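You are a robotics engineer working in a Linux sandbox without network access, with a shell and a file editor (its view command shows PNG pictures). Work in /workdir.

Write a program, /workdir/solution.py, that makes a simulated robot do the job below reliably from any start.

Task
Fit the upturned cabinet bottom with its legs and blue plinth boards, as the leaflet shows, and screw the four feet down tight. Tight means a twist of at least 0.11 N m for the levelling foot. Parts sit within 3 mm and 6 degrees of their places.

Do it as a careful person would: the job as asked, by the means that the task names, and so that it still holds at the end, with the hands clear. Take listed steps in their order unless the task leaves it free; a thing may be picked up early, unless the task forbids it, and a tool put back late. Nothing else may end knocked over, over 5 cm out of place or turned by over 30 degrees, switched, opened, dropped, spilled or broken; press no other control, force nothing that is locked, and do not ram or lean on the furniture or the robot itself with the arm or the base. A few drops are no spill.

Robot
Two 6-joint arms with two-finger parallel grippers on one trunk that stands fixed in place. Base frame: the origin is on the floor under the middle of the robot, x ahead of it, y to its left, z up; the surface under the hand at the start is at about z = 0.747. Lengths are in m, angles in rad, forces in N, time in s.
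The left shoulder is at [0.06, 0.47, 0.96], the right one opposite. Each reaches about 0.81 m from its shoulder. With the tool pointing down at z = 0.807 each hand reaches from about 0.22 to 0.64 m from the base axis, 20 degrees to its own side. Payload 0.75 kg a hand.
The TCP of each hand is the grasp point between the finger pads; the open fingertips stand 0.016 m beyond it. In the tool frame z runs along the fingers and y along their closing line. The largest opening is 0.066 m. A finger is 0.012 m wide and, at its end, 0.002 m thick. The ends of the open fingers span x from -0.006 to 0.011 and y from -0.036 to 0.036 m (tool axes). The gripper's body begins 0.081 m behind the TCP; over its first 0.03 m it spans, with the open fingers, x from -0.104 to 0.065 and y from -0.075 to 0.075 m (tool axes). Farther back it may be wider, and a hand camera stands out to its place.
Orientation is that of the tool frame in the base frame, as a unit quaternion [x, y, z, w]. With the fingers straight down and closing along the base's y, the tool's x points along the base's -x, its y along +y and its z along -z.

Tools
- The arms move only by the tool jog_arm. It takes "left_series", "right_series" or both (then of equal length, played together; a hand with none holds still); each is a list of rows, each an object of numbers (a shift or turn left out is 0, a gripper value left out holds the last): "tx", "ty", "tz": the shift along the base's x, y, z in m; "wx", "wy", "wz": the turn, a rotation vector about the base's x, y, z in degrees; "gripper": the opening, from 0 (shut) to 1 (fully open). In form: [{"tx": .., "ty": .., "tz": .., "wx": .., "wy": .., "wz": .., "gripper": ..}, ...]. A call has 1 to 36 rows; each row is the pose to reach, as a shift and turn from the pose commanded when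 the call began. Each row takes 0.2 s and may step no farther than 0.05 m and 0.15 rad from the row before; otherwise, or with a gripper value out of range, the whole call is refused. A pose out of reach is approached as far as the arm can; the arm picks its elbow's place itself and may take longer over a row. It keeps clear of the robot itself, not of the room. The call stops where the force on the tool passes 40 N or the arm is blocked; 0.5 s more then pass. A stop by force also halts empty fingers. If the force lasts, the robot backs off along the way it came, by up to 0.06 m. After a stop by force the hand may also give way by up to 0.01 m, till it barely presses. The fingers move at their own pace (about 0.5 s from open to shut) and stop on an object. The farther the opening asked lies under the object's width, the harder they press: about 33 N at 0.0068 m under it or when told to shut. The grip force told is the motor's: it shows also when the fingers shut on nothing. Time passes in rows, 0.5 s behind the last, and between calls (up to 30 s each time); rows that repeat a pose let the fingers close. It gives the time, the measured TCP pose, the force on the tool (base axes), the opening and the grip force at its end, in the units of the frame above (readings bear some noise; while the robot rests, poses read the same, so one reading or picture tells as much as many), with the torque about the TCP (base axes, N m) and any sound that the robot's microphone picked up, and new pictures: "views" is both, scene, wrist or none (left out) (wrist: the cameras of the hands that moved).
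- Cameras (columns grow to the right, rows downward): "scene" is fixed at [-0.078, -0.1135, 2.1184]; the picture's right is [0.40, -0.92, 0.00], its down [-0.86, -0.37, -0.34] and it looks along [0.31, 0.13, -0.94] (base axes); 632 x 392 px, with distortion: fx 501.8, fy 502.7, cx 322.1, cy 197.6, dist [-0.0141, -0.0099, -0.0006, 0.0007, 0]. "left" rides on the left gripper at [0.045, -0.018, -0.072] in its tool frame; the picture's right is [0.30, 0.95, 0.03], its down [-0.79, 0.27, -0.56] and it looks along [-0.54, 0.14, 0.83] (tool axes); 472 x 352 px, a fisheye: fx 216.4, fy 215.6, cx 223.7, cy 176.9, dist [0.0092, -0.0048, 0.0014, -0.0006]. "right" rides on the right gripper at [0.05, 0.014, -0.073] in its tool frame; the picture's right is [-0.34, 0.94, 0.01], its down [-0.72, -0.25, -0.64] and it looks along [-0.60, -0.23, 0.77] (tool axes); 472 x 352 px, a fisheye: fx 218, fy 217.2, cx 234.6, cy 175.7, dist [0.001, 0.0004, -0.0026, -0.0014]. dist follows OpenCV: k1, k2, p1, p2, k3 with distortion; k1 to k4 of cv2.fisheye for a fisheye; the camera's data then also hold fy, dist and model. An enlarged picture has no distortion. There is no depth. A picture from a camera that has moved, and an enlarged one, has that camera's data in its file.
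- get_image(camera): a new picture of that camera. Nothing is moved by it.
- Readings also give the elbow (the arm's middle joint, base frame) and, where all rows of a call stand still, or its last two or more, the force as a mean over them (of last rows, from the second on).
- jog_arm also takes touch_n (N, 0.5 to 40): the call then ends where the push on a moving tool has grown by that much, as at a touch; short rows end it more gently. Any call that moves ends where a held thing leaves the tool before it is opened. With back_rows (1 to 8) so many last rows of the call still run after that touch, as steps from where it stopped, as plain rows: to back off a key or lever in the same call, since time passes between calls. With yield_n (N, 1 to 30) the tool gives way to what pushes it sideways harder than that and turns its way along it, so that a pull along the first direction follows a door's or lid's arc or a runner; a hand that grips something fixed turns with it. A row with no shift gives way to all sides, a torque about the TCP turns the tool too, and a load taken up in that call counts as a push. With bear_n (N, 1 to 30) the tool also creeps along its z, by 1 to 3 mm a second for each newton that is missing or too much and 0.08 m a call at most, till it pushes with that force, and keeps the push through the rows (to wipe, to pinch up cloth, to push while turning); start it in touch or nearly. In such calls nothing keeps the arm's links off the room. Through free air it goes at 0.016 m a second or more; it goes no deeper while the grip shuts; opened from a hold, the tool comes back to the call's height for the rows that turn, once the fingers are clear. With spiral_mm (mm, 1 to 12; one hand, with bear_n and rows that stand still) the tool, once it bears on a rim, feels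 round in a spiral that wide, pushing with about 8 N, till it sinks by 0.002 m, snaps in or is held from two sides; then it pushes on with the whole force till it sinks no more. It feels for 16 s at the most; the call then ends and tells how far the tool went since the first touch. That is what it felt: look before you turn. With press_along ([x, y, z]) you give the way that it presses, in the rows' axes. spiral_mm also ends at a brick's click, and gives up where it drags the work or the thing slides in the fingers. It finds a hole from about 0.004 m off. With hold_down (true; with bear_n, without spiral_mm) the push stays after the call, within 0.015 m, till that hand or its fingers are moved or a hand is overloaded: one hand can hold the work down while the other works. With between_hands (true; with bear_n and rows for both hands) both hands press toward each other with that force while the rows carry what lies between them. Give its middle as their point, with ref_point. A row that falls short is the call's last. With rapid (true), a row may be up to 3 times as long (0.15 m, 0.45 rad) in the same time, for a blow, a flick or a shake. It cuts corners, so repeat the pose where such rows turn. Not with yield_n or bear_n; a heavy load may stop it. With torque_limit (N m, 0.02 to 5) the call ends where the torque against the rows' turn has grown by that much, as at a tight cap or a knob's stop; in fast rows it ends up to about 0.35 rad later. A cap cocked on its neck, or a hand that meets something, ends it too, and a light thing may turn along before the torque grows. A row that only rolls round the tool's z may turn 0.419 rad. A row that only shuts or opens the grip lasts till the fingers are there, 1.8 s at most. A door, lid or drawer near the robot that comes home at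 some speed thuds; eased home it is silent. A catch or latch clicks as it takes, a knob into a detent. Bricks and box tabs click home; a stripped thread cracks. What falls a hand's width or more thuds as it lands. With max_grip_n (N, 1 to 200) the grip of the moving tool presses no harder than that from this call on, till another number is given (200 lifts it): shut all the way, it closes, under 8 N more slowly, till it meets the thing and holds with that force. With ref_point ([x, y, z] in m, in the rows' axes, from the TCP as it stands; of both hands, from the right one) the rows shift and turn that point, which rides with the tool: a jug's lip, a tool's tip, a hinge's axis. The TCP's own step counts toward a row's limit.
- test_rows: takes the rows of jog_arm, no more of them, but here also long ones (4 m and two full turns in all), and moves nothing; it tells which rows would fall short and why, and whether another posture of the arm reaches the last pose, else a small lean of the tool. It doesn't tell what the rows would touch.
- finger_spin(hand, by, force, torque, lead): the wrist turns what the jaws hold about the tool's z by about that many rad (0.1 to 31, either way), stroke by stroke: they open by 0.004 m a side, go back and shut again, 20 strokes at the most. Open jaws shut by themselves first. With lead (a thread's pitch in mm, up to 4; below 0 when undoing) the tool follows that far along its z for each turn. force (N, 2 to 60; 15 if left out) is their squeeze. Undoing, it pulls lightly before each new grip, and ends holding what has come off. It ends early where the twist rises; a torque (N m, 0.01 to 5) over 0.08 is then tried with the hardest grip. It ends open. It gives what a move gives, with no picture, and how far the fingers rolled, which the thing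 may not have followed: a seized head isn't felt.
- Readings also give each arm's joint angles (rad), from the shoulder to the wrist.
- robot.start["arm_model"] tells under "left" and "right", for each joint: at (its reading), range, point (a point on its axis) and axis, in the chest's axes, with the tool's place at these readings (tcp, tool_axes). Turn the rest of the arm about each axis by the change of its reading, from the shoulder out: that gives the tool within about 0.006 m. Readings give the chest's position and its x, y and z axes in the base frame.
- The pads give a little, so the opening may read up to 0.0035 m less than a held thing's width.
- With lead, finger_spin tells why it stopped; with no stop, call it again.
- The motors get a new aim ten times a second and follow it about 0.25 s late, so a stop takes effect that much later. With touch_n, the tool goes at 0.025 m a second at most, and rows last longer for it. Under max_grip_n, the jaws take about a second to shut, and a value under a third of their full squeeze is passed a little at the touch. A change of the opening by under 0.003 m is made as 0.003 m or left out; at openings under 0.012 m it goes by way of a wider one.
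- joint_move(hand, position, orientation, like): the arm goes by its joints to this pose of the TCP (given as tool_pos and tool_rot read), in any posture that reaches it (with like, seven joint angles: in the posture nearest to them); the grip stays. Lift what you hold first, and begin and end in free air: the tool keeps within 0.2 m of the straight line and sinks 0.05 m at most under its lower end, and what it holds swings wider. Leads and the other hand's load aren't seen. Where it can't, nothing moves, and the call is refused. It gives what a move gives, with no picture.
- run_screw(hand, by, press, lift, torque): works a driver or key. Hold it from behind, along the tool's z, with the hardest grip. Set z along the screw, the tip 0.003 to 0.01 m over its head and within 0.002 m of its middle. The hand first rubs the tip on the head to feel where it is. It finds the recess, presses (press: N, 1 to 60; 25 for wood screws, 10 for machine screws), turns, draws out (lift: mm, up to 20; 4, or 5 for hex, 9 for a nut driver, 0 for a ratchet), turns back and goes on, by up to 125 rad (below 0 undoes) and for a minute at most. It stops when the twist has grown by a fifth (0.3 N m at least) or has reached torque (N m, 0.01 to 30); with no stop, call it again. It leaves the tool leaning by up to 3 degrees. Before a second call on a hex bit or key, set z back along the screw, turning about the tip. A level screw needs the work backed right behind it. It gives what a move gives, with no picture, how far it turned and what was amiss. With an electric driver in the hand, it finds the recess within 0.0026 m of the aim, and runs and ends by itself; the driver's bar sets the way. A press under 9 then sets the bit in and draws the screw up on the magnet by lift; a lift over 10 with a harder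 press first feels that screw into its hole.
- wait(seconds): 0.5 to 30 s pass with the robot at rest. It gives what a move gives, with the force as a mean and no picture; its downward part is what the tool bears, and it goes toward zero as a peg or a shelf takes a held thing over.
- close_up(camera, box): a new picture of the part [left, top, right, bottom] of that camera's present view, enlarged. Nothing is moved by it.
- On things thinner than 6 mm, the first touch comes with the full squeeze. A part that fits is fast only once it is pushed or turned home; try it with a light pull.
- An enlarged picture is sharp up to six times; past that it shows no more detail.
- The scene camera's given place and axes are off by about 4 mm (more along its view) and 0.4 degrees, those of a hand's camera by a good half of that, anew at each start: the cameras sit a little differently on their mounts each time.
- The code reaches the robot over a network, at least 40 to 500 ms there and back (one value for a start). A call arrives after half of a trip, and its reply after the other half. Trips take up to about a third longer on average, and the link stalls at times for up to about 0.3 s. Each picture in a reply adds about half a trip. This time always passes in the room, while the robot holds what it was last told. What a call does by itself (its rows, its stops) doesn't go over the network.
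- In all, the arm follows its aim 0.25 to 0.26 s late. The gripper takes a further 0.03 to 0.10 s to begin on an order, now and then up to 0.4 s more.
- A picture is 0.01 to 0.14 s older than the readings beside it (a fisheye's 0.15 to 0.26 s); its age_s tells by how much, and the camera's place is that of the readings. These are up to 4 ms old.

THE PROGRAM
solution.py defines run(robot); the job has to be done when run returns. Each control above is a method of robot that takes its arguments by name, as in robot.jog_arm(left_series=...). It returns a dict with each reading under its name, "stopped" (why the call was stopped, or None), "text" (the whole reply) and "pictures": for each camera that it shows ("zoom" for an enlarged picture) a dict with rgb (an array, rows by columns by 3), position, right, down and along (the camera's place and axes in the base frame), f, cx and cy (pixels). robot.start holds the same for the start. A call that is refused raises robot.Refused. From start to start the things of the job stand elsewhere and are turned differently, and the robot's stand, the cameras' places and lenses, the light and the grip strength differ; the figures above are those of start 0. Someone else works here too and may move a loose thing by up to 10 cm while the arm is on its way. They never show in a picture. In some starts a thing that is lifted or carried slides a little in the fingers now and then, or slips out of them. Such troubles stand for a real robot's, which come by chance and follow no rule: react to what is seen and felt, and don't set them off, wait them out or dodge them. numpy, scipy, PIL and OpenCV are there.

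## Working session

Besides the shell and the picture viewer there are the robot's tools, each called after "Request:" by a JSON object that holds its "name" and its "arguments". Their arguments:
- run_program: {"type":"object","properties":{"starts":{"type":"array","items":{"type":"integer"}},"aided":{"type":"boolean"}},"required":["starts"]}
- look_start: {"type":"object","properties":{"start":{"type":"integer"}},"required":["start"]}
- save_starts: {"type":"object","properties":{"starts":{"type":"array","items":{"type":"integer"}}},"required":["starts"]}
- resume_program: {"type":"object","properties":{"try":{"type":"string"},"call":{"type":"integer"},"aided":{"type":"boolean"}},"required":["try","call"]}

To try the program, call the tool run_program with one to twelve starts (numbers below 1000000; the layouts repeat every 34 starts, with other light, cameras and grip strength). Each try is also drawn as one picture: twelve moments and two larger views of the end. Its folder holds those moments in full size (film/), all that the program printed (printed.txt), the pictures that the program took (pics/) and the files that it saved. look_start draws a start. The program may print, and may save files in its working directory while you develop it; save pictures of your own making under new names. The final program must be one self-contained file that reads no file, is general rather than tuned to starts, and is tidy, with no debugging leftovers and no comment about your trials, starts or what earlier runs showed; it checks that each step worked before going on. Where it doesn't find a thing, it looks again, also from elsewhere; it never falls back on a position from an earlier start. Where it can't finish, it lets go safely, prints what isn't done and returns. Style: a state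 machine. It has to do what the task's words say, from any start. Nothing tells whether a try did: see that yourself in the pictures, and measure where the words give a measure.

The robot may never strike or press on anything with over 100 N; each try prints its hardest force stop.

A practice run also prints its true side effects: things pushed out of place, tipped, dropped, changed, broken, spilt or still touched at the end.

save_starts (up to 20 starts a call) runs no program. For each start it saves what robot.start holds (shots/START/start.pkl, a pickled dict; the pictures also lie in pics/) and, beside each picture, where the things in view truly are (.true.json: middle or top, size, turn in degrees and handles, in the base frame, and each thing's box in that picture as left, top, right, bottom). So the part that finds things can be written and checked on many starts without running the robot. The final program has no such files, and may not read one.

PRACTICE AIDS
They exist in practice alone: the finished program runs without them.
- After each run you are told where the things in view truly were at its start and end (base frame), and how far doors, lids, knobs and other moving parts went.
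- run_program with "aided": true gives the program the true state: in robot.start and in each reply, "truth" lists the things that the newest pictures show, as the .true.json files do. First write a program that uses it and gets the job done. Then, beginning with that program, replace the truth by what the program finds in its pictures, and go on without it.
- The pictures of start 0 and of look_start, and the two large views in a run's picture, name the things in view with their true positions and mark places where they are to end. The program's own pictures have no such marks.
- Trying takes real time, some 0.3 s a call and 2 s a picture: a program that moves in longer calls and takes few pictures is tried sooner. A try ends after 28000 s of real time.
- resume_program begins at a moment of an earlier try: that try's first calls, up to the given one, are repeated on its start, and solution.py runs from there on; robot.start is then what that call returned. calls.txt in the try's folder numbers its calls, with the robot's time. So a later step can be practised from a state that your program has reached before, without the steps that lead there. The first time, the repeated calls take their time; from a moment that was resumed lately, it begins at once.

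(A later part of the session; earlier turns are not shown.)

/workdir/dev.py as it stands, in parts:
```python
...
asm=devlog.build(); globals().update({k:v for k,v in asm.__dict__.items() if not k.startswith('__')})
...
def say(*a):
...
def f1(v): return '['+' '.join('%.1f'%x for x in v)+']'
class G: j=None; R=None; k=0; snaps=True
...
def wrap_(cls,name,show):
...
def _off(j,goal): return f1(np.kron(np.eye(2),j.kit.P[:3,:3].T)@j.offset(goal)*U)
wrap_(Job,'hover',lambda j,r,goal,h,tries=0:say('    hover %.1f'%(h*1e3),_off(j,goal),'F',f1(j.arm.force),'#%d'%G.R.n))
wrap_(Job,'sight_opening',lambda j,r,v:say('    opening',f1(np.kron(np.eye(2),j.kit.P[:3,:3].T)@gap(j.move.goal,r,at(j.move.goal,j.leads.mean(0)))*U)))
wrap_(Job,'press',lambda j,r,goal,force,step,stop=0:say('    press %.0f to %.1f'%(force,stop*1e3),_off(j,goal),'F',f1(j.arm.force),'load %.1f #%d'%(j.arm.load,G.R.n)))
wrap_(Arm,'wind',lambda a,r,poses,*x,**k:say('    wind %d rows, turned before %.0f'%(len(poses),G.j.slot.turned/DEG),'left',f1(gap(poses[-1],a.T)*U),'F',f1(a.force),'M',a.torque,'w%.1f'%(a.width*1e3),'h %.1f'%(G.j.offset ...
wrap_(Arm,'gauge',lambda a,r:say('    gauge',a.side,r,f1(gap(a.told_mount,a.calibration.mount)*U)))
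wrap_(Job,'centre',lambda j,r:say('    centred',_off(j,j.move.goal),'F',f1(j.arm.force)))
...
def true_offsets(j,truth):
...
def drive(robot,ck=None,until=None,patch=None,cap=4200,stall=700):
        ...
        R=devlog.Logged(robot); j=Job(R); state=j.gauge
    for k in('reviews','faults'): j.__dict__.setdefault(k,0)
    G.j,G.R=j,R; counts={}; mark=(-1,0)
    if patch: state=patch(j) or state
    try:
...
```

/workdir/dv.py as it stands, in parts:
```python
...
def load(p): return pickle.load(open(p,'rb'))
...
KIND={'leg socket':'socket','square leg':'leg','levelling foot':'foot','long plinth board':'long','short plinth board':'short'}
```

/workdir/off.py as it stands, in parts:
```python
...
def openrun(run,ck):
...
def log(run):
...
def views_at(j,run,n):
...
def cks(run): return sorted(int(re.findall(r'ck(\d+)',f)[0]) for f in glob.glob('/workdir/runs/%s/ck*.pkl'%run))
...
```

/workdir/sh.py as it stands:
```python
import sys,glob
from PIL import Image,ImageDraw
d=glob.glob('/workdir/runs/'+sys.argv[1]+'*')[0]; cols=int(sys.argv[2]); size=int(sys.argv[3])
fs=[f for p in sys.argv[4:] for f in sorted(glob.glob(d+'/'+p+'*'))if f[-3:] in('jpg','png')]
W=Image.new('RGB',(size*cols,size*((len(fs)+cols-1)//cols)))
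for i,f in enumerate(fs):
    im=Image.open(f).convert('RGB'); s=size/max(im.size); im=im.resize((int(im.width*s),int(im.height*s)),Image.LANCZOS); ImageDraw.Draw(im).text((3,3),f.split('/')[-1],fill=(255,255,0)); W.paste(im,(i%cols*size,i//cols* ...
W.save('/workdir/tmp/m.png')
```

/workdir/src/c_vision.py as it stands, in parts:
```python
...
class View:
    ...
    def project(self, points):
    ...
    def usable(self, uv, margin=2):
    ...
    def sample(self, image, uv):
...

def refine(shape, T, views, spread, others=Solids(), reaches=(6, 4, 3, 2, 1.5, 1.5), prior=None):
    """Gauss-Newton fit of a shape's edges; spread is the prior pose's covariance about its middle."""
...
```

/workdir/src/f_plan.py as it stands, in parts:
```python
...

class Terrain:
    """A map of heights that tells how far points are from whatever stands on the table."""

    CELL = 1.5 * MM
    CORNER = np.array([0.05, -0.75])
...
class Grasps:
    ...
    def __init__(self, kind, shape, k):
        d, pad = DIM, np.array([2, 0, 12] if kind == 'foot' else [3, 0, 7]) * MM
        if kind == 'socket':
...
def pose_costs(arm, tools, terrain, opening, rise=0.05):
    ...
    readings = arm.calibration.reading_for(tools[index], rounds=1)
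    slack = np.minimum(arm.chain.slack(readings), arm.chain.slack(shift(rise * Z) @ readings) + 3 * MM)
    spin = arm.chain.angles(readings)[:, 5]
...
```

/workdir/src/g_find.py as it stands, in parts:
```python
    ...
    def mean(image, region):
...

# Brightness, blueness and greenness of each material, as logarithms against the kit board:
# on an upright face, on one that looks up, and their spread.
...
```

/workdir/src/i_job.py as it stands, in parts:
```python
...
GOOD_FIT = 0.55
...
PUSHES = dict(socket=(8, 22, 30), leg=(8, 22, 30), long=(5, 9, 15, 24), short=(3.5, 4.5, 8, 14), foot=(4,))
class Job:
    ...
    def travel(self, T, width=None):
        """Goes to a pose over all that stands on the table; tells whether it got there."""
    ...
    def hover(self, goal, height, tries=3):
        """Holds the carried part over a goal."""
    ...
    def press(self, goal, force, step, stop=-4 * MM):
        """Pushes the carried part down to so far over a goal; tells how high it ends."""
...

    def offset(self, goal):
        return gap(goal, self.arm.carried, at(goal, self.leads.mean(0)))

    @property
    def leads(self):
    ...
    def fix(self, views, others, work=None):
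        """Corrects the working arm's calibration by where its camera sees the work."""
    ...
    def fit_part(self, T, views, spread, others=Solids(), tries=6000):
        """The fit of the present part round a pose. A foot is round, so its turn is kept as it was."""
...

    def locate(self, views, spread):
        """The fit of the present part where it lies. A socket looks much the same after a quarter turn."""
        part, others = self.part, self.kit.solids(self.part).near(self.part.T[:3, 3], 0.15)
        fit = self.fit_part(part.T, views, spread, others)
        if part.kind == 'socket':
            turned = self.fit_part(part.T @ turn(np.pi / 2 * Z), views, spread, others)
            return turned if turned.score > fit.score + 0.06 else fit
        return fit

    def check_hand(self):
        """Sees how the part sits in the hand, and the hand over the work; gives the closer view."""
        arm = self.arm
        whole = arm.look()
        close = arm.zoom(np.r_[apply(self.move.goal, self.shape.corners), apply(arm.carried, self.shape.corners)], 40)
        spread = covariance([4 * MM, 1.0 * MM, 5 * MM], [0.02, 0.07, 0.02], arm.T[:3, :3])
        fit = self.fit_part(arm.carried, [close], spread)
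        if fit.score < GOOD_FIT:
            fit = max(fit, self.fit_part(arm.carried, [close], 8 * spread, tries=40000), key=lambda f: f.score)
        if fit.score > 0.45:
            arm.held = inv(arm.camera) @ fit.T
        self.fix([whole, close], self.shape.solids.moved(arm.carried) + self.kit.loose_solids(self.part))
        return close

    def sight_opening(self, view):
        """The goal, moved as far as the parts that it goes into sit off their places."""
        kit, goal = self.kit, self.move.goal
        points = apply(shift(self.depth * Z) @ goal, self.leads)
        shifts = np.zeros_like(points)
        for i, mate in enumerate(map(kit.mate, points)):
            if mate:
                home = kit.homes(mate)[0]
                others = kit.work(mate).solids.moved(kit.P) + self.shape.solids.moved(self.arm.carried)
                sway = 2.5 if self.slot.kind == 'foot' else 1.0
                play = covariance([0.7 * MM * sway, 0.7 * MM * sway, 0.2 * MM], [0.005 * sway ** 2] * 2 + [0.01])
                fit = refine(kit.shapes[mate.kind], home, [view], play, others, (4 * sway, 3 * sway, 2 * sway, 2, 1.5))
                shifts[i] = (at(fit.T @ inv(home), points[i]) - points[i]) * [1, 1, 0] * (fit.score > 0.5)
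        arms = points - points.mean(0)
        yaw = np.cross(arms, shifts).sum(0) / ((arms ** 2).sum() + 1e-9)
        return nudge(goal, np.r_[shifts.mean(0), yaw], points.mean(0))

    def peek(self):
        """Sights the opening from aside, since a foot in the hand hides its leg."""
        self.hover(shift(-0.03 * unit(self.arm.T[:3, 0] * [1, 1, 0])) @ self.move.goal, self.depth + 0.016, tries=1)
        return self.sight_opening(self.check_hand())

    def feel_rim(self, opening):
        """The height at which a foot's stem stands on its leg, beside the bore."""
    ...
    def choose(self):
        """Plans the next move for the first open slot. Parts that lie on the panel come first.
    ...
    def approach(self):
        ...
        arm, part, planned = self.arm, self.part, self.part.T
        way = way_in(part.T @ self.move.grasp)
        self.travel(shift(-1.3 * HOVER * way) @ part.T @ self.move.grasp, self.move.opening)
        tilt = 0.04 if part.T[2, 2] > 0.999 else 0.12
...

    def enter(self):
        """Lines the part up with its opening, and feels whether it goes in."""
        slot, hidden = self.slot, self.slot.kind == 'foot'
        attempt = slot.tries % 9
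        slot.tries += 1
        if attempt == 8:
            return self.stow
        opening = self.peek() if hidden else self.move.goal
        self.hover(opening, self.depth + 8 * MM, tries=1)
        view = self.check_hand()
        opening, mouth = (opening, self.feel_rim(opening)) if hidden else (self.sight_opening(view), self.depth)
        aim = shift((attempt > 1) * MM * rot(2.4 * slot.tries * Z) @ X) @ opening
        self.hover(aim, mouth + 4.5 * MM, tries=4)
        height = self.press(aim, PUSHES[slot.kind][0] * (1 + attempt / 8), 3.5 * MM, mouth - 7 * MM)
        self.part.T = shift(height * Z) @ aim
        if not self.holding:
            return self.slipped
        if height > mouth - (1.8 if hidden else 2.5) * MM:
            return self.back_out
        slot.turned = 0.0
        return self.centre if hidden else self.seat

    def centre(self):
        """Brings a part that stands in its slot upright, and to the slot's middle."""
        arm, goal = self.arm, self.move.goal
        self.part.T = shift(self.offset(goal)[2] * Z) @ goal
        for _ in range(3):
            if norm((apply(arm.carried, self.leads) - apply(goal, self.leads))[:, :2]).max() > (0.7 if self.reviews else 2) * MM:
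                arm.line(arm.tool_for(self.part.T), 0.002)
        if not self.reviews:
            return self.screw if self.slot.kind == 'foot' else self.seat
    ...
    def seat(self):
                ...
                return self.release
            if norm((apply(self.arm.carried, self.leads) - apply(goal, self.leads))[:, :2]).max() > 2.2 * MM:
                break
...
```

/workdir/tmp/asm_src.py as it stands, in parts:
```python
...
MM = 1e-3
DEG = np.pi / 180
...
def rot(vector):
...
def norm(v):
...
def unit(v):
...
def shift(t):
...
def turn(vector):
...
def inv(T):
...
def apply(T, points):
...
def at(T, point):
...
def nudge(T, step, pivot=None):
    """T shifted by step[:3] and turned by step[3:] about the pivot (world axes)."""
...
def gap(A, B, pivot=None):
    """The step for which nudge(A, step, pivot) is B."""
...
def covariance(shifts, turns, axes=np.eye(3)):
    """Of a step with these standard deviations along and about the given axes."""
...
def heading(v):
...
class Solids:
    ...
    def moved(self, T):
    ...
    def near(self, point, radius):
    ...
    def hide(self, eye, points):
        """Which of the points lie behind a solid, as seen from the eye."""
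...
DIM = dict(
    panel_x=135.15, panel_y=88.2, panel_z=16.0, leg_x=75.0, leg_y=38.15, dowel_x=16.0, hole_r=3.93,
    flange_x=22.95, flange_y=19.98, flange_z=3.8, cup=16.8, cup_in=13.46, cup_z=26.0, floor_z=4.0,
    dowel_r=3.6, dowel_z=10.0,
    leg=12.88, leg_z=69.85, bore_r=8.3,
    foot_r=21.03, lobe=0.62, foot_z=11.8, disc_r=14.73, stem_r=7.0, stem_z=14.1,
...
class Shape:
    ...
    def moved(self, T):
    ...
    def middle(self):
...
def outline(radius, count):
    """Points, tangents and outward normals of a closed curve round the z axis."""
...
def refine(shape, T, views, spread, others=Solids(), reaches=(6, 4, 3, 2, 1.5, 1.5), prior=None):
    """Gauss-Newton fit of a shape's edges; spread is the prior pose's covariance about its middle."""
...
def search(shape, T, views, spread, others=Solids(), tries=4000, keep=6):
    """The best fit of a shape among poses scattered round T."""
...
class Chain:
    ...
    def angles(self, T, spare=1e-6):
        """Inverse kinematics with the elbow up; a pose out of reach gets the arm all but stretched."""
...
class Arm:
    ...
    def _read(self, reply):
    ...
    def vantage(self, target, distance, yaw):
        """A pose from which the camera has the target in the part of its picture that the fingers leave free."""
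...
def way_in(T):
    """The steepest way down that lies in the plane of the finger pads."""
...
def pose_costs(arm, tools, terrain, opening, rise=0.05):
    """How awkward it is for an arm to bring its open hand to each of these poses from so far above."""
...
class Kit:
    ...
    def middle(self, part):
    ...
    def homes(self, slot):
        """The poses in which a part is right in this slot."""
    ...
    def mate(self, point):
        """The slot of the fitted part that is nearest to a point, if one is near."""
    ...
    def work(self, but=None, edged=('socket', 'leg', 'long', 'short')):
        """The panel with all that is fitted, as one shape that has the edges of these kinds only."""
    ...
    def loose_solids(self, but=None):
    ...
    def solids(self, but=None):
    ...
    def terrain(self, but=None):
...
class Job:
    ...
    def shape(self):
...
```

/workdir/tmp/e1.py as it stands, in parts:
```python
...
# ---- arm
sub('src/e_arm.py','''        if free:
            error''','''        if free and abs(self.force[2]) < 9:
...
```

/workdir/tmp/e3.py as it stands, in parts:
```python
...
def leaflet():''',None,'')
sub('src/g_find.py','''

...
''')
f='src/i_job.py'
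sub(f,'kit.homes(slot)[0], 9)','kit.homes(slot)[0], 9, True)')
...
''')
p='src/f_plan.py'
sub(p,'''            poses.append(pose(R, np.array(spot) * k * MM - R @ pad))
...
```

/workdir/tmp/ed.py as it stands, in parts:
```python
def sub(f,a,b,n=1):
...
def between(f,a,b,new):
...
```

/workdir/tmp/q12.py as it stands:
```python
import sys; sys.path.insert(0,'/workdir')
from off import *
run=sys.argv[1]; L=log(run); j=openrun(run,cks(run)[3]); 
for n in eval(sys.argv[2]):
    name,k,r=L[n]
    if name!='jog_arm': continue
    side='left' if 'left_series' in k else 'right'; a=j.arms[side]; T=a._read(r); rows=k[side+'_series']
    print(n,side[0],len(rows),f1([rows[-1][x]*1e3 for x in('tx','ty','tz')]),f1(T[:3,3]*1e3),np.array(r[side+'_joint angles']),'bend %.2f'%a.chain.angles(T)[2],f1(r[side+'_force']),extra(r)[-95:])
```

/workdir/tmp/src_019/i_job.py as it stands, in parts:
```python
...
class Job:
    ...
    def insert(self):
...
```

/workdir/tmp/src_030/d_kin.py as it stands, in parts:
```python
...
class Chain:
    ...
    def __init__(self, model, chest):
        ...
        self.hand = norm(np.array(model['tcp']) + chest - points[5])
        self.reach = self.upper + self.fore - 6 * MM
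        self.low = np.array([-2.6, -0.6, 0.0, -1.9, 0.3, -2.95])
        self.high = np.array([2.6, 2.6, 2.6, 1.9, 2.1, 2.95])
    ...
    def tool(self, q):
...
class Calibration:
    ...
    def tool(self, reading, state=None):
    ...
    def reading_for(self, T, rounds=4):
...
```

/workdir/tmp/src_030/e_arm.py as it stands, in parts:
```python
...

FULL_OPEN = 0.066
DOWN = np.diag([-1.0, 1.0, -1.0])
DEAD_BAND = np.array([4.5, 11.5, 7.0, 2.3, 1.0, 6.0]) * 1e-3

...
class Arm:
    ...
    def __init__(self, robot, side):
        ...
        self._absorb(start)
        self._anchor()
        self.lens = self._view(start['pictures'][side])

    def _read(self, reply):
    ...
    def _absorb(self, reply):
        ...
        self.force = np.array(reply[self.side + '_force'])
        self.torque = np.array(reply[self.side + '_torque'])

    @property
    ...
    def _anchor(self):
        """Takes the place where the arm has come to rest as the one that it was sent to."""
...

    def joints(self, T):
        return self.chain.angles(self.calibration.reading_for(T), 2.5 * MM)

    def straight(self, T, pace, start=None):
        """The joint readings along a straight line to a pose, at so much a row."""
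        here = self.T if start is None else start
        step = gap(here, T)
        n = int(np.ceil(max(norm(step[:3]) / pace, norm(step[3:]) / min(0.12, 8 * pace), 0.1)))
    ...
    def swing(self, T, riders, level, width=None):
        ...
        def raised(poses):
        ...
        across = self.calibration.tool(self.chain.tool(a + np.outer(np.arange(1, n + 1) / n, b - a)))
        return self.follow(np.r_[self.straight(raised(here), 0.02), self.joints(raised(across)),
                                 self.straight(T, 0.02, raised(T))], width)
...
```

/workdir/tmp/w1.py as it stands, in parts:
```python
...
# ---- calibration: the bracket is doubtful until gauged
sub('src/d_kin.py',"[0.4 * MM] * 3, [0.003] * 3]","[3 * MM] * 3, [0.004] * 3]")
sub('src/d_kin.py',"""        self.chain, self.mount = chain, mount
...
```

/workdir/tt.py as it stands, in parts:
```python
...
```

```bash
cd /workdir && cat > tmp/q13.py <<'EOF'
import sys; sys.path.insert(0,'/workdir')
from off import *
for run in sys.argv[1:]:
    L=log(run); j=openrun(run,cks(run)[3]); A=[];B=[];N=[]
    for n,(name,k,r) in L.items():
        if name!='jog_arm': continue
        side='left' if 'left_series' in k else 'right'; a=j.arms[side]; T=a._read(r)
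        A.append(np.delete(r[side+'_joint angles'],2)); B.append(a.chain.angles(T)); N.append(n*(1 if side=='left' else -1))
    A,B,N=map(np.array,(A,B,N)); ok=(A[:,2]>.6)&(N>0)
    print(run,'upper %.3f fore %.3f hand %.3f'%(a.chain.upper,a.chain.fore,a.chain.hand),[f1(np.polyfit(B[ok,i],A[ok,i],1)*100) for i in range(6)],'max',A.max(0),'min',A.min(0))
    print('  low elbow',[(int(n),round(float(x),2)) for n,x in zip(N,A[:,2]) if x<.35][:14])
EOF
python tmp/q13.py 031_start56 031_start35 031_start88 031_start48;python tmp/q12.py 031_start56 "range(1020,1031)"
```

```text
031_start56 upper 0.306 fore 0.300 hand 0.200 ['[-100.0 0.0]', '[-100.1 137.6]', '[100.2 19.3]', '[-99.6 0.0]', '[100.0 0.2]', '[-100.0 -0.1]'] max [1.13 1.25 1.95 0.79 1.79 2.93] min [-0.45 -0.46  0.04 -0.66  0.39 -2.94]
  low elbow [(697, 0.28), (720, 0.35), (729, 0.35), (754, 0.2), (956, 0.34), (980, 0.34), (1007, 0.25), (1021, 0.2), (1024, 0.04), (1025, 0.04), (1026, 0.04), (1028, 0.04), (1029, 0.04), (1030, 0.04)]
031_start35 upper 0.306 fore 0.300 hand 0.200 ['[-100.0 -0.0]', '[-100.0 137.4]', '[99.9 19.7]', '[-100.0 -0.0]', '[100.0 -0.0]', '[-100.0 -0.1]'] max [1.06 1.17 1.85 3.08 1.83 2.82] min [-0.46 -0.45  0.39 -0.6   0.09 -2.96]
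  low elbow []
031_start88 upper 0.306 fore 0.300 hand 0.200 ['[-100.0 -0.0]', '[-100.0 137.4]', '[99.9 19.8]', '[-99.9 -0.0]', '[99.8 0.2]', '[-100.0 -0.1]'] max [1.34 1.14 2.26 1.01 1.91 2.93] min [-0.44 -0.47  0.26 -1.01  0.4  -2.93]
  low elbow [(-669, 0.29), (-672, 0.32), (-683, 0.32), (-697, 0.35), (-700, 0.3), (-702, 0.35), (888, 0.34), (920, 0.31), (927, 0.26), (-971, 0.26), (-974, 0.34), (-983, 0.29), (-990, 0.33), (-1013, 0.28)]
031_start48 upper 0.306 fore 0.300 hand 0.200 ['[-100.0 -0.0]', '[-100.0 137.5]', '[99.9 19.7]', '[-99.8 -0.0]', '[100.0 0.0]', '[-100.0 -0.0]'] max [1.49 1.1  2.64 0.5  1.84 2.93] min [-0.46 -0.57  0.24 -1.32  0.44 -2.94]
  low elbow [(-878, 0.24), (-895, 0.3), (-899, 0.34), (-1256, 0.27), (-1304, 0.34)]
1020 l 5 [-2.9 -2.1 45.3] [540.9 60.0 889.2] [ 0.61  0.99  0.    0.58  0.32  1.34 -0.97] bend 0.39 [0.6 -0.5 -3.6] 
1021 l 22 [-2.1 -3.1 6.2] [540.8 53.3 913.7] [ 0.81  1.15  0.    0.2  -0.33  1.57  1.03] bend 0.03 [0.6 0.8 0.3] 
1024 l 7 [4.4 6.3 -15.0] [544.0 54.9 898.0] [ 0.81  1.25  0.    0.04 -0.32  1.62  1.02] bend 0.15 [8.1 -8.1 3.6] 
1025 l 6 [-2.5 0.6 -8.8] [541.9 56.6 895.7] [ 0.8   1.25  0.    0.04 -0.29  1.64  1.01] bend 0.17 [6.8 -7.5 4.5] 
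1026 l 6 [-0.6 -1.0 -6.7] [540.8 55.2 896.1] [ 0.8   1.25  0.    0.04 -0.29  1.64  1.01] bend 0.17 [7.0 -7.7 4.4] 
1028 l 5 [-2.8 -4.3 -38.8] [540.8 55.2 896.1] [ 0.8   1.25  0.    0.04 -0.29  1.64  1.01] bend 0.17 [6.6 -7.3 4.6] 
1029 l 5 [1.2 -0.2 -39.6] [540.8 55.2 896.1] [ 0.8   1.25  0.    0.04 -0.29  1.64  1.01] bend 0.17 [6.6 -7.0 4.1] 
1030 l 5 [-7.2 8.8 36.6] [540.8 55.2 896.1] [ 0.8   1.25  0.    0.04 -0.29  1.64  1.01] bend 0.17 [6.1 -7.0 4.0] 
```

```bash
cd /workdir && cat > tmp/q14.py <<'EOF'
import sys; sys.path.insert(0,'/workdir')
from off import *
for run in sorted(os.path.basename(d) for p in sys.argv[1:] for d in glob.glob('/workdir/runs/%s*'%p)):
    L=log(run); seen=set()
    for c in cks(run):
        if not 330<c<640: continue
        R,j,name=pickle.load(open('/workdir/runs/%s/ck%d.pkl'%(run,c),'rb'))
        if name!='enter' or j.slot.kind!='short' or j.slot.name in seen: continue
        seen.add(j.slot.name); n=c+1
        while L[n][0]!='close_up': n+=1
        vs=views_at(j,run,n); a=j.arm; kit=j.kit; G.j=None
        j.fix(vs,j.shape.solids.moved(a.carried)); goal=j.move.goal; o=''
        pts=apply(shift(j.depth*Z)@goal,j.leads)
        for p in pts:
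            m=kit.mate(p); home=kit.homes(m)[0]; others=kit.work(m).solids.moved(kit.P)+j.shape.solids.moved(a.carried)
            f=refine(kit.shapes['long'],home,vs[1:],covariance([.7*MM,.7*MM,.2*MM],[.005,.005,.01]),others,(4,3,2,2,1.5))
            sp=covariance([1.5*MM,1.2*MM,.3*MM],[.012,.004,.012],kit.P[:3,:3])
            g=search(kit.shapes['long'],home,vs,sp,others); sd=np.sqrt(np.diag(kit.P[:3,:3].T@np.linalg.inv(g.information+np.linalg.inv(sp))[:3,:3]@kit.P[:3,:3]))
            d=lambda f:f1((kit.P[:3,:3].T@(at(f.T@inv(home),p)-p))[:2]*1e3)
            o+=' %s old%s %.2f new%s %.2f sdx%.1f'%(m.name[0],d(f),f.score,d(g),g.score,sd[0]*1e3)
        print(run[1:],j.slot.name[0],n,o,'| T',' '.join(x for x in true_offsets(j,L[n-1][2].get('truth')).split() if x[1]=='l'))
EOF
python tmp/q14.py 031 028
```

```text
28_start3 l 446  n old[-0.1 -0.6] 0.72 new[-0.1 -0.7] 0.71 sdx0.2 f old[-0.1 0.1] 0.67 new[-0.1 0.3] 0.67 sdx0.4 | T 
28_start3 r 509  f old[-0.3 0.4] 0.72 new[-0.7 0.6] 0.71 sdx0.3 n old[0.1 0.2] 0.45 new[0.1 -1.6] 0.78 sdx0.5 | T 
28_start4 l 444  n old[-0.1 0.2] 0.80 new[-0.1 0.2] 0.81 sdx0.2 f old[-0.1 0.1] 0.67 new[-0.5 -1.0] 0.66 sdx0.5 | T 
28_start4 r 482  n old[-0.1 -0.6] 0.78 new[-0.1 -0.6] 0.79 sdx0.2 f old[0.3 -0.1] 0.76 new[0.6 -0.1] 0.76 sdx0.4 | T 
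28_start5 l 444  f old[-0.1 -0.1] 0.62 new[-0.2 -0.1] 0.65 sdx0.4 n old[0.2 -0.3] 0.67 new[0.1 1.4] 0.70 sdx0.2 | T 
28_start5 r 484  f old[0.2 -0.1] 0.69 new[0.7 -0.2] 0.71 sdx0.4 n old[0.0 0.6] 0.68 new[-0.0 0.6] 0.73 sdx0.3 | T 
28_start7 l 424  f old[-0.1 0.0] 0.66 new[-0.4 -1.0] 0.66 sdx0.4 n old[0.1 0.4] 0.77 new[0.1 0.4] 0.76 sdx0.3 | T 
28_start7 r 465  n old[0.0 0.0] 0.43 new[0.0 0.3] 0.58 sdx1.5 f old[0.0 0.4] 0.72 new[0.0 0.6] 0.72 sdx0.4 | T 
31_start35 l 536  n old[0.0 0.3] 0.52 new[0.1 -1.5] 0.62 sdx0.3 f old[0.0 0.0] 0.68 new[-0.1 -0.1] 0.70 sdx0.3 | T flB(0.1,-0.8,0.5) nlB(-0.1,-0.3,0.5)t1
31_start48 l 434  f old[-0.1 -0.1] 0.64 new[-0.1 0.1] 0.64 sdx0.5 n old[-0.1 -1.0] 0.67 new[-0.3 -1.1] 0.72 sdx0.3 | T flB(1.0,2.1,0.4)t1 nlB(-0.6,-1.1,-0.6)
31_start48 r 487  f old[-0.0 0.3] 0.59 new[-0.0 0.9] 0.62 sdx0.4 n old[-0.0 -1.2] 0.65 new[-0.0 -1.3] 0.64 sdx0.4 | T flB(0.1,0.0,-0.6) nlB(-0.6,-1.1,-0.6)
31_start56 l 523  n old[-0.0 -0.3] 0.72 new[0.3 -0.1] 0.73 sdx0.3 f old[0.0 0.3] 0.60 new[0.1 -0.9] 0.62 sdx0.5 | T flB(-0.3,-0.4,-0.3)t1 nlB(0.4,-0.1,-0.3)
31_start56 r 584  n old[-0.0 -0.5] 0.70 new[0.4 -0.5] 0.69 sdx0.6 f old[-0.0 0.2] 0.58 new[0.2 -0.0] 0.60 sdx0.5 | T flB(0.9,-1.1,-0.3) nlB(0.4,-0.1,-0.3)
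31_start88 l 446  n old[-0.1 -0.4] 0.70 new[-0.2 -0.5] 0.71 sdx0.3 f old[0.0 0.3] 0.51 new[-0.3 -1.0] 0.52 sdx0.5 | T flB(0.1,-1.0,0.6) nlB(-0.3,-1.0,0.6)
31_start88 r 492  n old[-0.2 -0.1] 0.78 new[-0.3 -0.1] 0.77 sdx0.2 f old[0.2 -0.5] 0.59 new[0.4 -1.0] 0.68 sdx0.4 | T flB(0.1,-1.0,0.6) nlB(-0.2,-0.0,0.6)
```

```bash
cd /workdir && cp -r src tmp/src_031 && cat > tmp/e4.py <<'EOF'
from ed import *
# joints
sub('src/d_kin.py',"self.upper + self.fore - 6 * MM","self.upper + self.fore - 7 * MM")
sub('src/d_kin.py',"[-2.6, -0.6, 0.0,","[-2.6, 0.17, 0.0,")
sub('src/f_plan.py',"@ readings) + 3 * MM)","@ readings) + 2 * MM)")
sub('src/e_arm.py',"""    def joints(self, T):
        return self.chain.angles(self.calibration.reading_for(T), 2.5 * MM)
""","""    def joints(self, T, spare=4.5 * MM):
        return self.chain.angles(self.calibration.reading_for(T), spare)

    def unlock(self):
        \"\"\"Brings an elbow or wrist that has passed its straight position back to the posture of the start.\"\"\"
        if self.posture[3] < STRAIGHT_ELBOW + 0.02 or abs(self.posture[4]) > 2.3 or self.posture[5] < 0:
            T = self.chain.tool(self.chain.angles(shift(0.04 * Z) @ self.reading, 0.025))
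            self._absorb(self.robot.joint_move(
                hand=self.side, position=T[:3, 3].tolist(), like=self.first_posture[:6] + [0.0],
                orientation=Rotation.from_matrix(T[:3, :3]).as_quat().tolist()))
            self._anchor()
""")
sub('src/e_arm.py',"""        here = self.T
        a, b = self.joints(raised(here))""","""        self.unlock()
        here = self.T
        a, b = self.joints(raised(here))""")
sub('src/e_arm.py',"self.joints(raised(across)),","self.joints(raised(across), 0.012),")
sub('src/e_arm.py',"FULL_OPEN = 0.066\n","FULL_OPEN = 0.066\nSTRAIGHT_ELBOW = 0.2\n")
sub('src/e_arm.py',"""        self.torque = np.array(reply[self.side + '_torque'])
""","""        self.posture = [float(angle) for angle in reply[self.side + '_joint angles']]
""")
sub('src/e_arm.py',"""        self._anchor()
        self.lens = self._view(""","""        self._anchor()
        self.first_posture = self.posture
        self.lens = self._view(""")
sub('dev.py',"'M',a.torque,","'M',r[a.side+'_torque'],")
sub('dev.py',"wrap_(Arm,'gauge'","wrap_(Arm,'_absorb',lambda a,r,reply:a.posture[3]<0.25 and say('     !! elbow %.2f'%a.posture[3]))\nwrap_(Arm,'gauge'")
# leg ends
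sub('src/g_find.py',"""# Brightness, blueness""","""def bore_shows(kit, T, views, others):
    \"\"\"Above zero where the views show a bore in the top of a leg with this pose, below where they show none.\"\"\"
    rings = [outline(share * DIM['bore_r'], 12)[0] + DIM['leg_z'] * Z for share in (0.3, 0.6, 1.3)]
    points, verdict = apply(T, np.vstack(rings) * kit.k * MM), 0.0
    for view in views:
        sight, uv = view.eye - points.mean(0), view.project(points)
        clear = view.usable(uv) & ~(others + view.fingers).hide(view.eye, points)
        if unit(sight) @ T[:3, 2] > 0.3 and clear.mean() > 0.9:
            tones = view.sample(view.tone, uv).mean(1) + 10
            contrast = np.log(np.median(tones[24:]) / np.quantile(tones[:24], 0.25))
            verdict += np.clip(contrast - 0.15, -0.1, 0.1) * (sight @ T[:3, 2]) / norm(sight) ** 3
    return verdict


# Brightness, blueness""")
between('src/i_job.py',"    def locate(","    def peek(","""    def locate(self, views, spread):
        \"\"\"The fit of the present part where it lies.

        A socket looks much the same after a quarter turn, and only the bore tells a leg's ends apart.\"\"\"
        kit, part = self.kit, self.part
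        others = kit.solids(part).near(part.T[:3, 3], 0.15)
        fit = self.fit_part(part.T, views, spread, others)
        if fit.score < 0.65:
            fit = better(fit, self.fit_part(part.T, views, spread + covariance(2 * MM, 0.13), others, 20000))
        if part.kind == 'socket':
            fit = better(fit, self.fit_part(fit.T @ turn(np.pi / 2 * Z), views, spread, others))
        if part.kind == 'leg':
            fit.T = max(fit.T, fit.T @ self.shape.flip, key=lambda T: bore_shows(kit, T, views, others))
        return fit

    def check_hand(self):
        \"\"\"Sees how the part sits in the hand, and the hand over the work; gives the wide and the close view.\"\"\"
        arm = self.arm
        whole = arm.look()
        close = arm.zoom(np.r_[apply(self.move.goal, self.shape.corners), apply(arm.carried, self.shape.corners)], 40)
        spread = covariance([4 * MM, 1.0 * MM, 5 * MM], [0.02, 0.07, 0.02], arm.T[:3, :3])
        fit = self.fit_part(arm.carried, [close], spread)
        for swing in (0, -18, 18, -36, 36):
            if fit.score < GOOD_FIT + 0.07 * (swing == 0):
                swung = nudge(arm.carried, np.r_[0, 0, 0, swing * DEG * arm.T[:3, 1]], at(arm.T, PAD))
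                fit = better(fit, self.fit_part(swung, [close], (3 if swing else 8) * spread, tries=20000))
        if fit.score > 0.45:
            arm.held = inv(arm.camera) @ fit.T
        self.fix([whole, close], self.shape.solids.moved(arm.carried) + self.kit.loose_solids(self.part))
        return [whole, close]

    def sight_opening(self, views):
        \"\"\"The goal, moved as far as the parts that it goes into sit off their places, and how far these close in.\"\"\"
        kit, goal = self.kit, self.move.goal
        points = apply(shift(self.depth * Z) @ goal, self.leads)
        shifts = np.zeros_like(points)
        for i, mate in enumerate(map(kit.mate, points)):
            if mate:
                home, shape = kit.homes(mate)[0], kit.shapes[mate.kind]
                others = kit.work(mate).solids.moved(kit.P) + self.shape.solids.moved(self.arm.carried)
                if mate.kind == 'long':
                    play = covariance([MM, 1.2 * MM, 0.3 * MM], [0.012, 0.004, 0.012], kit.P[:3, :3])
                    fit = search(shape, home, views, play, others)
                else:
                    sway = 2.5 if self.slot.kind == 'foot' else 1.0
                    play = covariance([0.7 * MM * sway, 0.7 * MM * sway, 0.2 * MM], [0.005 * sway ** 2] * 2 + [0.01])
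                    fit = refine(shape, home, views[1:], play, others, (4 * sway, 3 * sway, 2 * sway, 2, 1.5))
                shifts[i] = (at(fit.T @ inv(home), points[i]) - points[i]) * [1, 1, 0] * (fit.score > 0.5)
        arms = points - points.mean(0)
        yaw = np.cross(arms, shifts).sum(0) / ((arms ** 2).sum() + 1e-9)
        return nudge(goal, np.r_[shifts.mean(0), yaw], points.mean(0)), -(shifts * unit(arms)).sum()

""")
sub('src/i_job.py',"return self.sight_opening(self.check_hand())","return self.sight_opening(self.check_hand())[0]")
sub('src/c_vision.py',"def refine(","""def better(fit, rival):
    \"\"\"The rival if it is clearly the better of two fits.\"\"\"
    return rival if rival.score > fit.score + 0.06 and rival.count > 0.4 * fit.count else fit


def refine(""")
sub('src/f_plan.py',"np.array([2, 0, 12] if kind == 'foot' else [3, 0, 7]) * MM","np.array([2, 0, 12]) * MM if kind == 'foot' else PAD")
sub('src/f_plan.py',"* DEG\n\n\nclass Terrain","* DEG\nPAD = np.array([3, 0, 7]) * MM\n\n\nclass Terrain")
between('src/i_job.py',"    def enter(","    def centre(","""    def enter(self):
        \"\"\"Lines the part up with its opening, and feels and sees whether it goes in.\"\"\"
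        arm, slot, goal, hidden = self.arm, self.slot, self.move.goal, self.slot.kind == 'foot'
        attempt = slot.tries % 9
        slot.tries += 1
        if attempt == 8 or norm(gap(arm.carried @ self.move.grasp, arm.T)[3:]) > 18 * DEG:
            return self.stow
        opening = self.peek() if hidden else goal
        self.hover(opening, self.depth + 8 * MM, tries=1)
        views = self.check_hand()
        opening, pinch = (opening, 0) if hidden else self.sight_opening(views)
        mouth = self.feel_rim(opening) if hidden else self.depth
        aim = shift((attempt + 1) // 3 * 0.9 * MM * rot(2.4 * slot.tries * Z) @ X) @ opening
        if slot.kind == 'short':
            self.ease_in(aim, (-1) ** slot.tries, max(pinch / 2 + 0.8 * MM, 0))
        else:
            self.hover(aim, mouth + 4.5 * MM, tries=4)
        height = self.press(aim, PUSHES[slot.kind][0] * (1 + attempt / 8), 3.5 * MM, mouth - 7 * MM)
        self.part.T = shift(height * Z) @ aim
        if not self.holding:
            return self.slipped
        if len(self.leads) > 1:
            self.check_hand()
            height = self.lead_offsets()[:, 2].max()
        if height > mouth - (1.8 if hidden else 2.5) * MM:
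            return self.back_out
        slot.turned = 0.0
        return self.centre if hidden else self.seat

""")
sub('src/i_job.py',"norm((apply(arm.carried, self.leads) - apply(goal, self.leads))[:, :2])","norm(self.lead_offsets()[:, :2])")
sub('src/i_job.py',"norm((apply(self.arm.carried, self.leads) - apply(goal, self.leads))[:, :2])","norm(self.lead_offsets()[:, :2])")
sub('src/i_job.py',"""    def offset(self, goal):
        return gap(goal, self.arm.carried, at(goal, self.leads.mean(0)))
""","""    def ease_in(self, goal, end, room):
        \"\"\"Dips one end of a short board into its groove, eases that long board outward, and lets the other end down.\"\"\"
        arm, dip, outward = self.arm, turn(end * 4.5 * DEG * Y), shift(end * room * X)
        self.hover(goal @ inv(outward) @ dip, self.depth + 9 * MM, tries=4)
        self.press(goal @ inv(outward) @ dip, PUSHES['short'][0], 3.5 * MM, self.depth)
        for _ in range(2):
            arm.line(arm.tool_for(shift(self.depth * Z) @ goal @ outward @ dip), 0.002)
        arm.line(arm.tool_for(shift((self.depth - 4.5 * MM) * Z) @ goal @ outward), 0.0015, free=False)

    def offset(self, goal):
        return gap(goal, self.arm.carried, at(goal, self.leads.mean(0)))

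    def lead_offsets(self):
        return apply(self.arm.carried, self.leads) - apply(self.move.goal, self.leads)
""")
sub('dev.py',"gap(j.move.goal,r,at(j.move.goal,j.leads.mean(0)))*U)))","gap(j.move.goal,r[0],at(j.move.goal,j.leads.mean(0)))*U),'pinch %.1f'%(r[1]*1e3)))\nwrap_(Job,'ease_in',lambda j,r,goal,end,room:say('    eased',end,'%.1f'%(room*1e3),_off(j,goal),'F',f1(j.arm.force)))")
sub('dev.py',"    for k in('reviews','faults'): j.__dict__.setdefault(k,0)\n","    for a in j.arms.values(): a.__dict__.setdefault('first_posture',[0.9,0.3,0.,1.2,0.,1.7,0.]); a.__dict__.setdefault('posture',list(a.first_posture))\n")
EOF
cd tmp && python e4.py && cd .. && python tmp/lint.py | grep -v unused; cat devlog.py; cat > tmp/q15.py <<'EOF'
import sys; sys.path.insert(0,'/workdir')
from off import *
clip=np.clip; rec=[]
class NP:
    def __getattr__(s,k): return getattr(np,k)
    def clip(s,x,*a,**k):
        if a==(-0.1,0.1): rec.append('%.2f'%(x+.15))
        return clip(x,*a,**k)
asm.np=NP()
for run in sorted(os.path.basename(d) for p in sys.argv[1:] for d in glob.glob('/workdir/runs/%s*'%p)):
    L=log(run); o=''
    for c in cks(run):
        if not 140<c<400: continue
        R,j,name=pickle.load(open('/workdir/runs/%s/ck%d.pkl'%(run,c),'rb'))
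        if name!='choose' or j.slot.kind not in('socket','leg') or j.choose().__name__!='approach' or j.slot.kind!='leg': continue
        ns=[n for n in range(c+1,c+25) if L[n][0]=='close_up'][:2]
        for n in ns:
            vs=views_at(j,run,n)[-1:]; del rec[:]; f=j.locate(vs,covariance(6*MM,[.1,.1,.08])); o+=' %s%s'%(','.join(rec) or '-','F'*int(f.T[:3,2]@j.part.T[:3,2]<0))
        o+='(t%.0f)|'%(np.arccos(min(1,j.part.T[2,2]))/DEG)
    print(run,o)
EOF
python tmp/q15.py 031 028
```

```text
undefined x in top
undefined y in top
unknown attrs {'joint_move'}
never used set() lines 2204 longest 133
import pickle,glob,sys,types,os,time
def build():
    src=''.join(open(f).read() for f in sorted(glob.glob('/workdir/src/[a-z]_*.py')))
    open('asm_src.py','w').write(src)
    m=types.ModuleType('asm'); sys.modules['asm']=m
    exec(compile(src,os.path.abspath('asm_src.py'),'exec'),m.__dict__); return m
class Logged:
    """robot wrapper: counts calls, keeps replies, survives pickling"""
    real=None
    def __init__(s,robot): Logged.real=robot; s.start=robot.start; s.Refused=robot.Refused; s.n=0; s.log=[]; s.truth=robot.start.get('truth')
    def __getstate__(s): return {'n':s.n}
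    def __setstate__(s,d): s.__dict__.update(d); s.log=[]; s.start=Logged.real.start if Logged.real else None; s.Refused=Logged.real.Refused if Logged.real else Exception; s.truth=None
    def __getattr__(s,name):
        if name.startswith('__'): raise AttributeError(name)
        def f(**k):
            r=getattr(Logged.real,name)(**k); s.n+=1
            s.log.append((s.n,name,k,r)); s.truth=r.get('truth',s.truth)
            return r
        return f
    def save(s): pickle.dump(s.log,open('log.pkl','wb'))
def checkpoint(obj,n): pickle.dump(obj,open(f'ck{n}.pkl','wb'))
028_start3  0.99 0.91(t0)| 0.70 1.33(t0)| 1.48 1.40(t0)| 0.84 0.97(t0)| 1.13 1.46(t0)| 1.47 1.46(t0)|
028_start4  1.12 0.68(t0)| 1.38 1.28(t0)| 1.33 1.00(t0)| 0.73 0.46(t0)| 1.27 1.41(t1)|
028_start5  0.96 1.10(t0)| 0.68 0.96(t0)| 1.42 1.40(t0)| 0.99 1.05(t1)| 1.57 1.62(t0)|
028_start7  1.23 1.47(t0)| 1.08 1.24(t0)| 1.14 0.95(t0)| 1.53 1.49(t0)|
031_start35  1.13 1.37(t0)| 1.33 1.34(t0)| 1.63 1.58(t0)| 1.04 0.86(t0)| 1.31 1.52(t0)|
031_start48  0.33 0.78(t0)| 1.52 1.63(t0)| 1.37 1.41(t0)| 1.21 1.26(t0)| - -(t89)|
031_start56  1.04 0.81(t1)| 0.76 0.79(t0)| 1.27 1.41(t0)| 1.37 1.47(t0)| 1.47 1.52(t0)| 1.01 1.25(t0)| 1.62 1.53(t0)|
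031_start88  - -(t0)| 0.82 0.53(t0)| 1.22 0.87(t0)| 1.00 0.83(t0)| 1.49 0.98(t1)|
```

```bash
cd /workdir && python tt.py 031_start48 286 323 | grep "APPR\|see leg"; python sh.py 031_start48 4 400 s29*leg s32*leg
```

```text
see leg 0.73 220 [-0.6 -0.4 0.2 -0.0 0.2 -0.1] #286
APPROACH #286 near right leg right cost 8.7 final True lean 29/60 at [628.0 -207.1 759.8]
see leg 0.88 82 [1.5 -0.8 -0.4 1.6 -1.2 0.7] #291
see leg 0.87 82 [0.0 -0.2 1.5 1.5 -1.1 -0.1] #293
see leg 0.88 104 [-0.3 0.3 -0.4 0.2 -0.1 0.2] #300
see leg 0.91 104 [-0.2 0.0 -0.1 0.1 0.3 0.2] #303
see leg 0.61 257 [-0.4 -0.7 -0.3 -0.2 0.3 0.0] #323
APPROACH #323 far long board left cost 1.0 final True lean 15/15 at [440.4 405.7 794.0]
```

View /workdir/tmp/m.png

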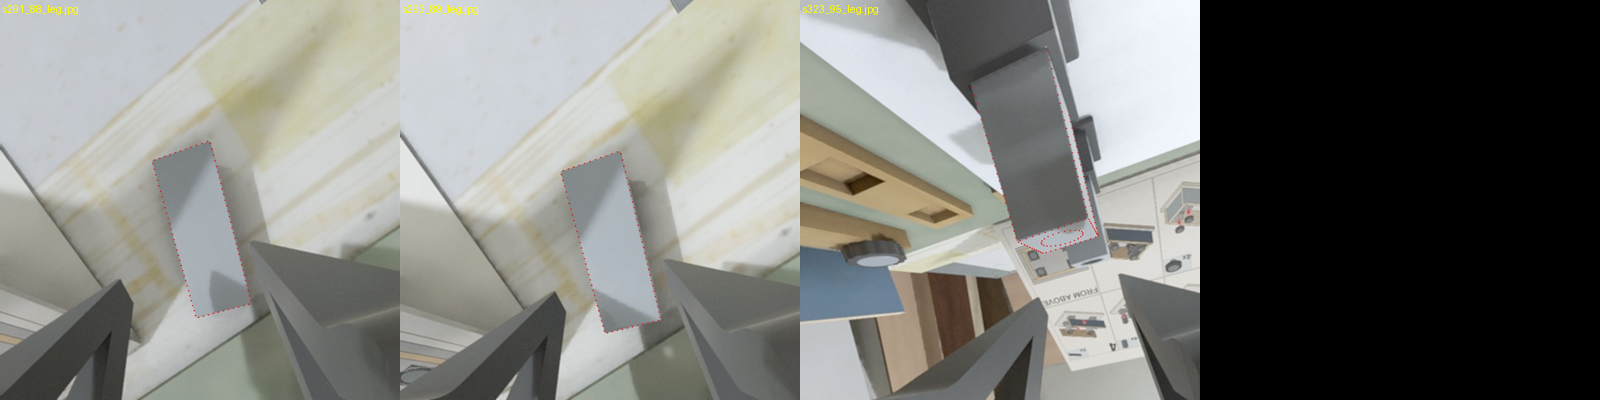

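```bash
cd /workdir && cat > tmp/e4.py <<'EOF'
from ed import *
sub('src/g_find.py',"""            contrast = np.log(np.median(tones[24:]) / np.quantile(tones[:24], 0.25))
            verdict += np.clip(contrast - 0.15,""","""            contrast = np.quantile(abs(np.log(tones[:24] / np.median(tones[24:]))), 0.8)
            verdict += np.clip(contrast - 0.17,""")
sub('src/i_job.py',"""    def feel_rim(""","""    def look_into(self, leg):
        \"\"\"A view of one end of a leg that lies.\"\"\"
        arm, axis = self.arm, unit(leg.T[:3, 2] * [1, 1, 0])
        ends = (-1, 1) if abs(leg.T[2, 2]) < 0.2 else (np.sign(leg.T[2, 2]),)
        poses = np.array([arm.vantage(self.kit.middle(leg) + end * 0.15 * axis, 0.19, heading(axis) + side * np.pi / 2)
                          for end in ends for side in (-1, 1)])
        costs = pose_costs(arm, poses, self.kit.terrain(), FULL_OPEN, 0)
        if np.isfinite(costs.min()):
            self.travel(poses[costs.argmin()], FULL_OPEN)
        return arm.zoom(apply(leg.T, self.shape.corners), 45)

    def feel_rim(""")
sub('src/i_job.py',"""        way = way_in(part.T @ self.move.grasp)
        self.travel(shift(-1.3""","""        if part.kind == 'leg' and abs(part.T[2, 2]) < 0.7:
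            if self.locate([self.look_into(part)], covariance(6 * MM, 0.1)).T[:3, 2] @ part.T[:3, 2] < 0:
                part.T = part.T @ self.shape.flip
                return self.choose
        way = way_in(part.T @ self.move.grasp)
        self.travel(shift(-1.3""")
s=open('/workdir/dev.py').read()
open('/workdir/dev.py','w').write(s+'''
_bs=asm.bore_shows
def bs_(kit,T,views,others):
    v=_bs(kit,T,views,others)
    if G.j is not None and v and T[2,2]<.9: say('     bore %.2f'%v)
    return v
asm.bore_shows=bs_
def odd(robot,kinds=('socket','leg','long','foot'),**kw):
    """only handles the most awkward part, up to its entering"""
    S={}
    def until(j,name):
        kit=j.kit
        if name=='choose' and not S:
            tr=[t for t in robot.get_image(camera='scene')['truth'] if KIND.get(t['name']) in kinds]
            t=max(tr,key=lambda t:(t['tilt']>12)*(1000-100*kinds.index(KIND[t['name']]))+(KIND[t['name']]==kinds[0])*t['centre'][0]+t['tilt']/100); S['k']=KIND[t['name']]; c=np.array(t['centre'])
            print('odd',S['k'],t['tilt'],f1(c*1e3))
            order=['socket','leg','long','short','foot']
            for p in [p for p in kit.loose if p.kind==S['k'] and norm(kit.middle(p)-c)>0.04]:
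                kit.slots.remove([s for s in kit.slots if s.kind==S['k']][0]); kit.shapes['x']=kit.shapes[p.kind]; p.kind='x'
            kit.slots.sort(key=lambda s:s.kind!=S['k'])
            miss=Kit.missing
            def m2(self):
                l=self.loose; self.loose=[p for p in l if p.kind!='x']; r=miss(self); self.loose=l; return r
            Kit.missing=m2
        if name=='enter':
            print('held',[(t['name'],t['tilt']) for t in G.R.truth if norm(np.array(t['centre'])-at(j.arm.carried,j.shape.middle))<0.03]); return True
    return drive(robot,until=until,**kw)
''')
EOF
cd tmp && python e4.py && cd .. && python tmp/lint.py | grep -v unused; cat > solution.py <<'EOF'
import sys; sys.path.insert(0,'/workdir')
from dev import *
def run(robot):
    odd(robot,('leg',),stall=900)
EOF
```

```text
undefined x in top
undefined y in top
unknown attrs {'joint_move'}
never used set() lines 2219 longest 133
```

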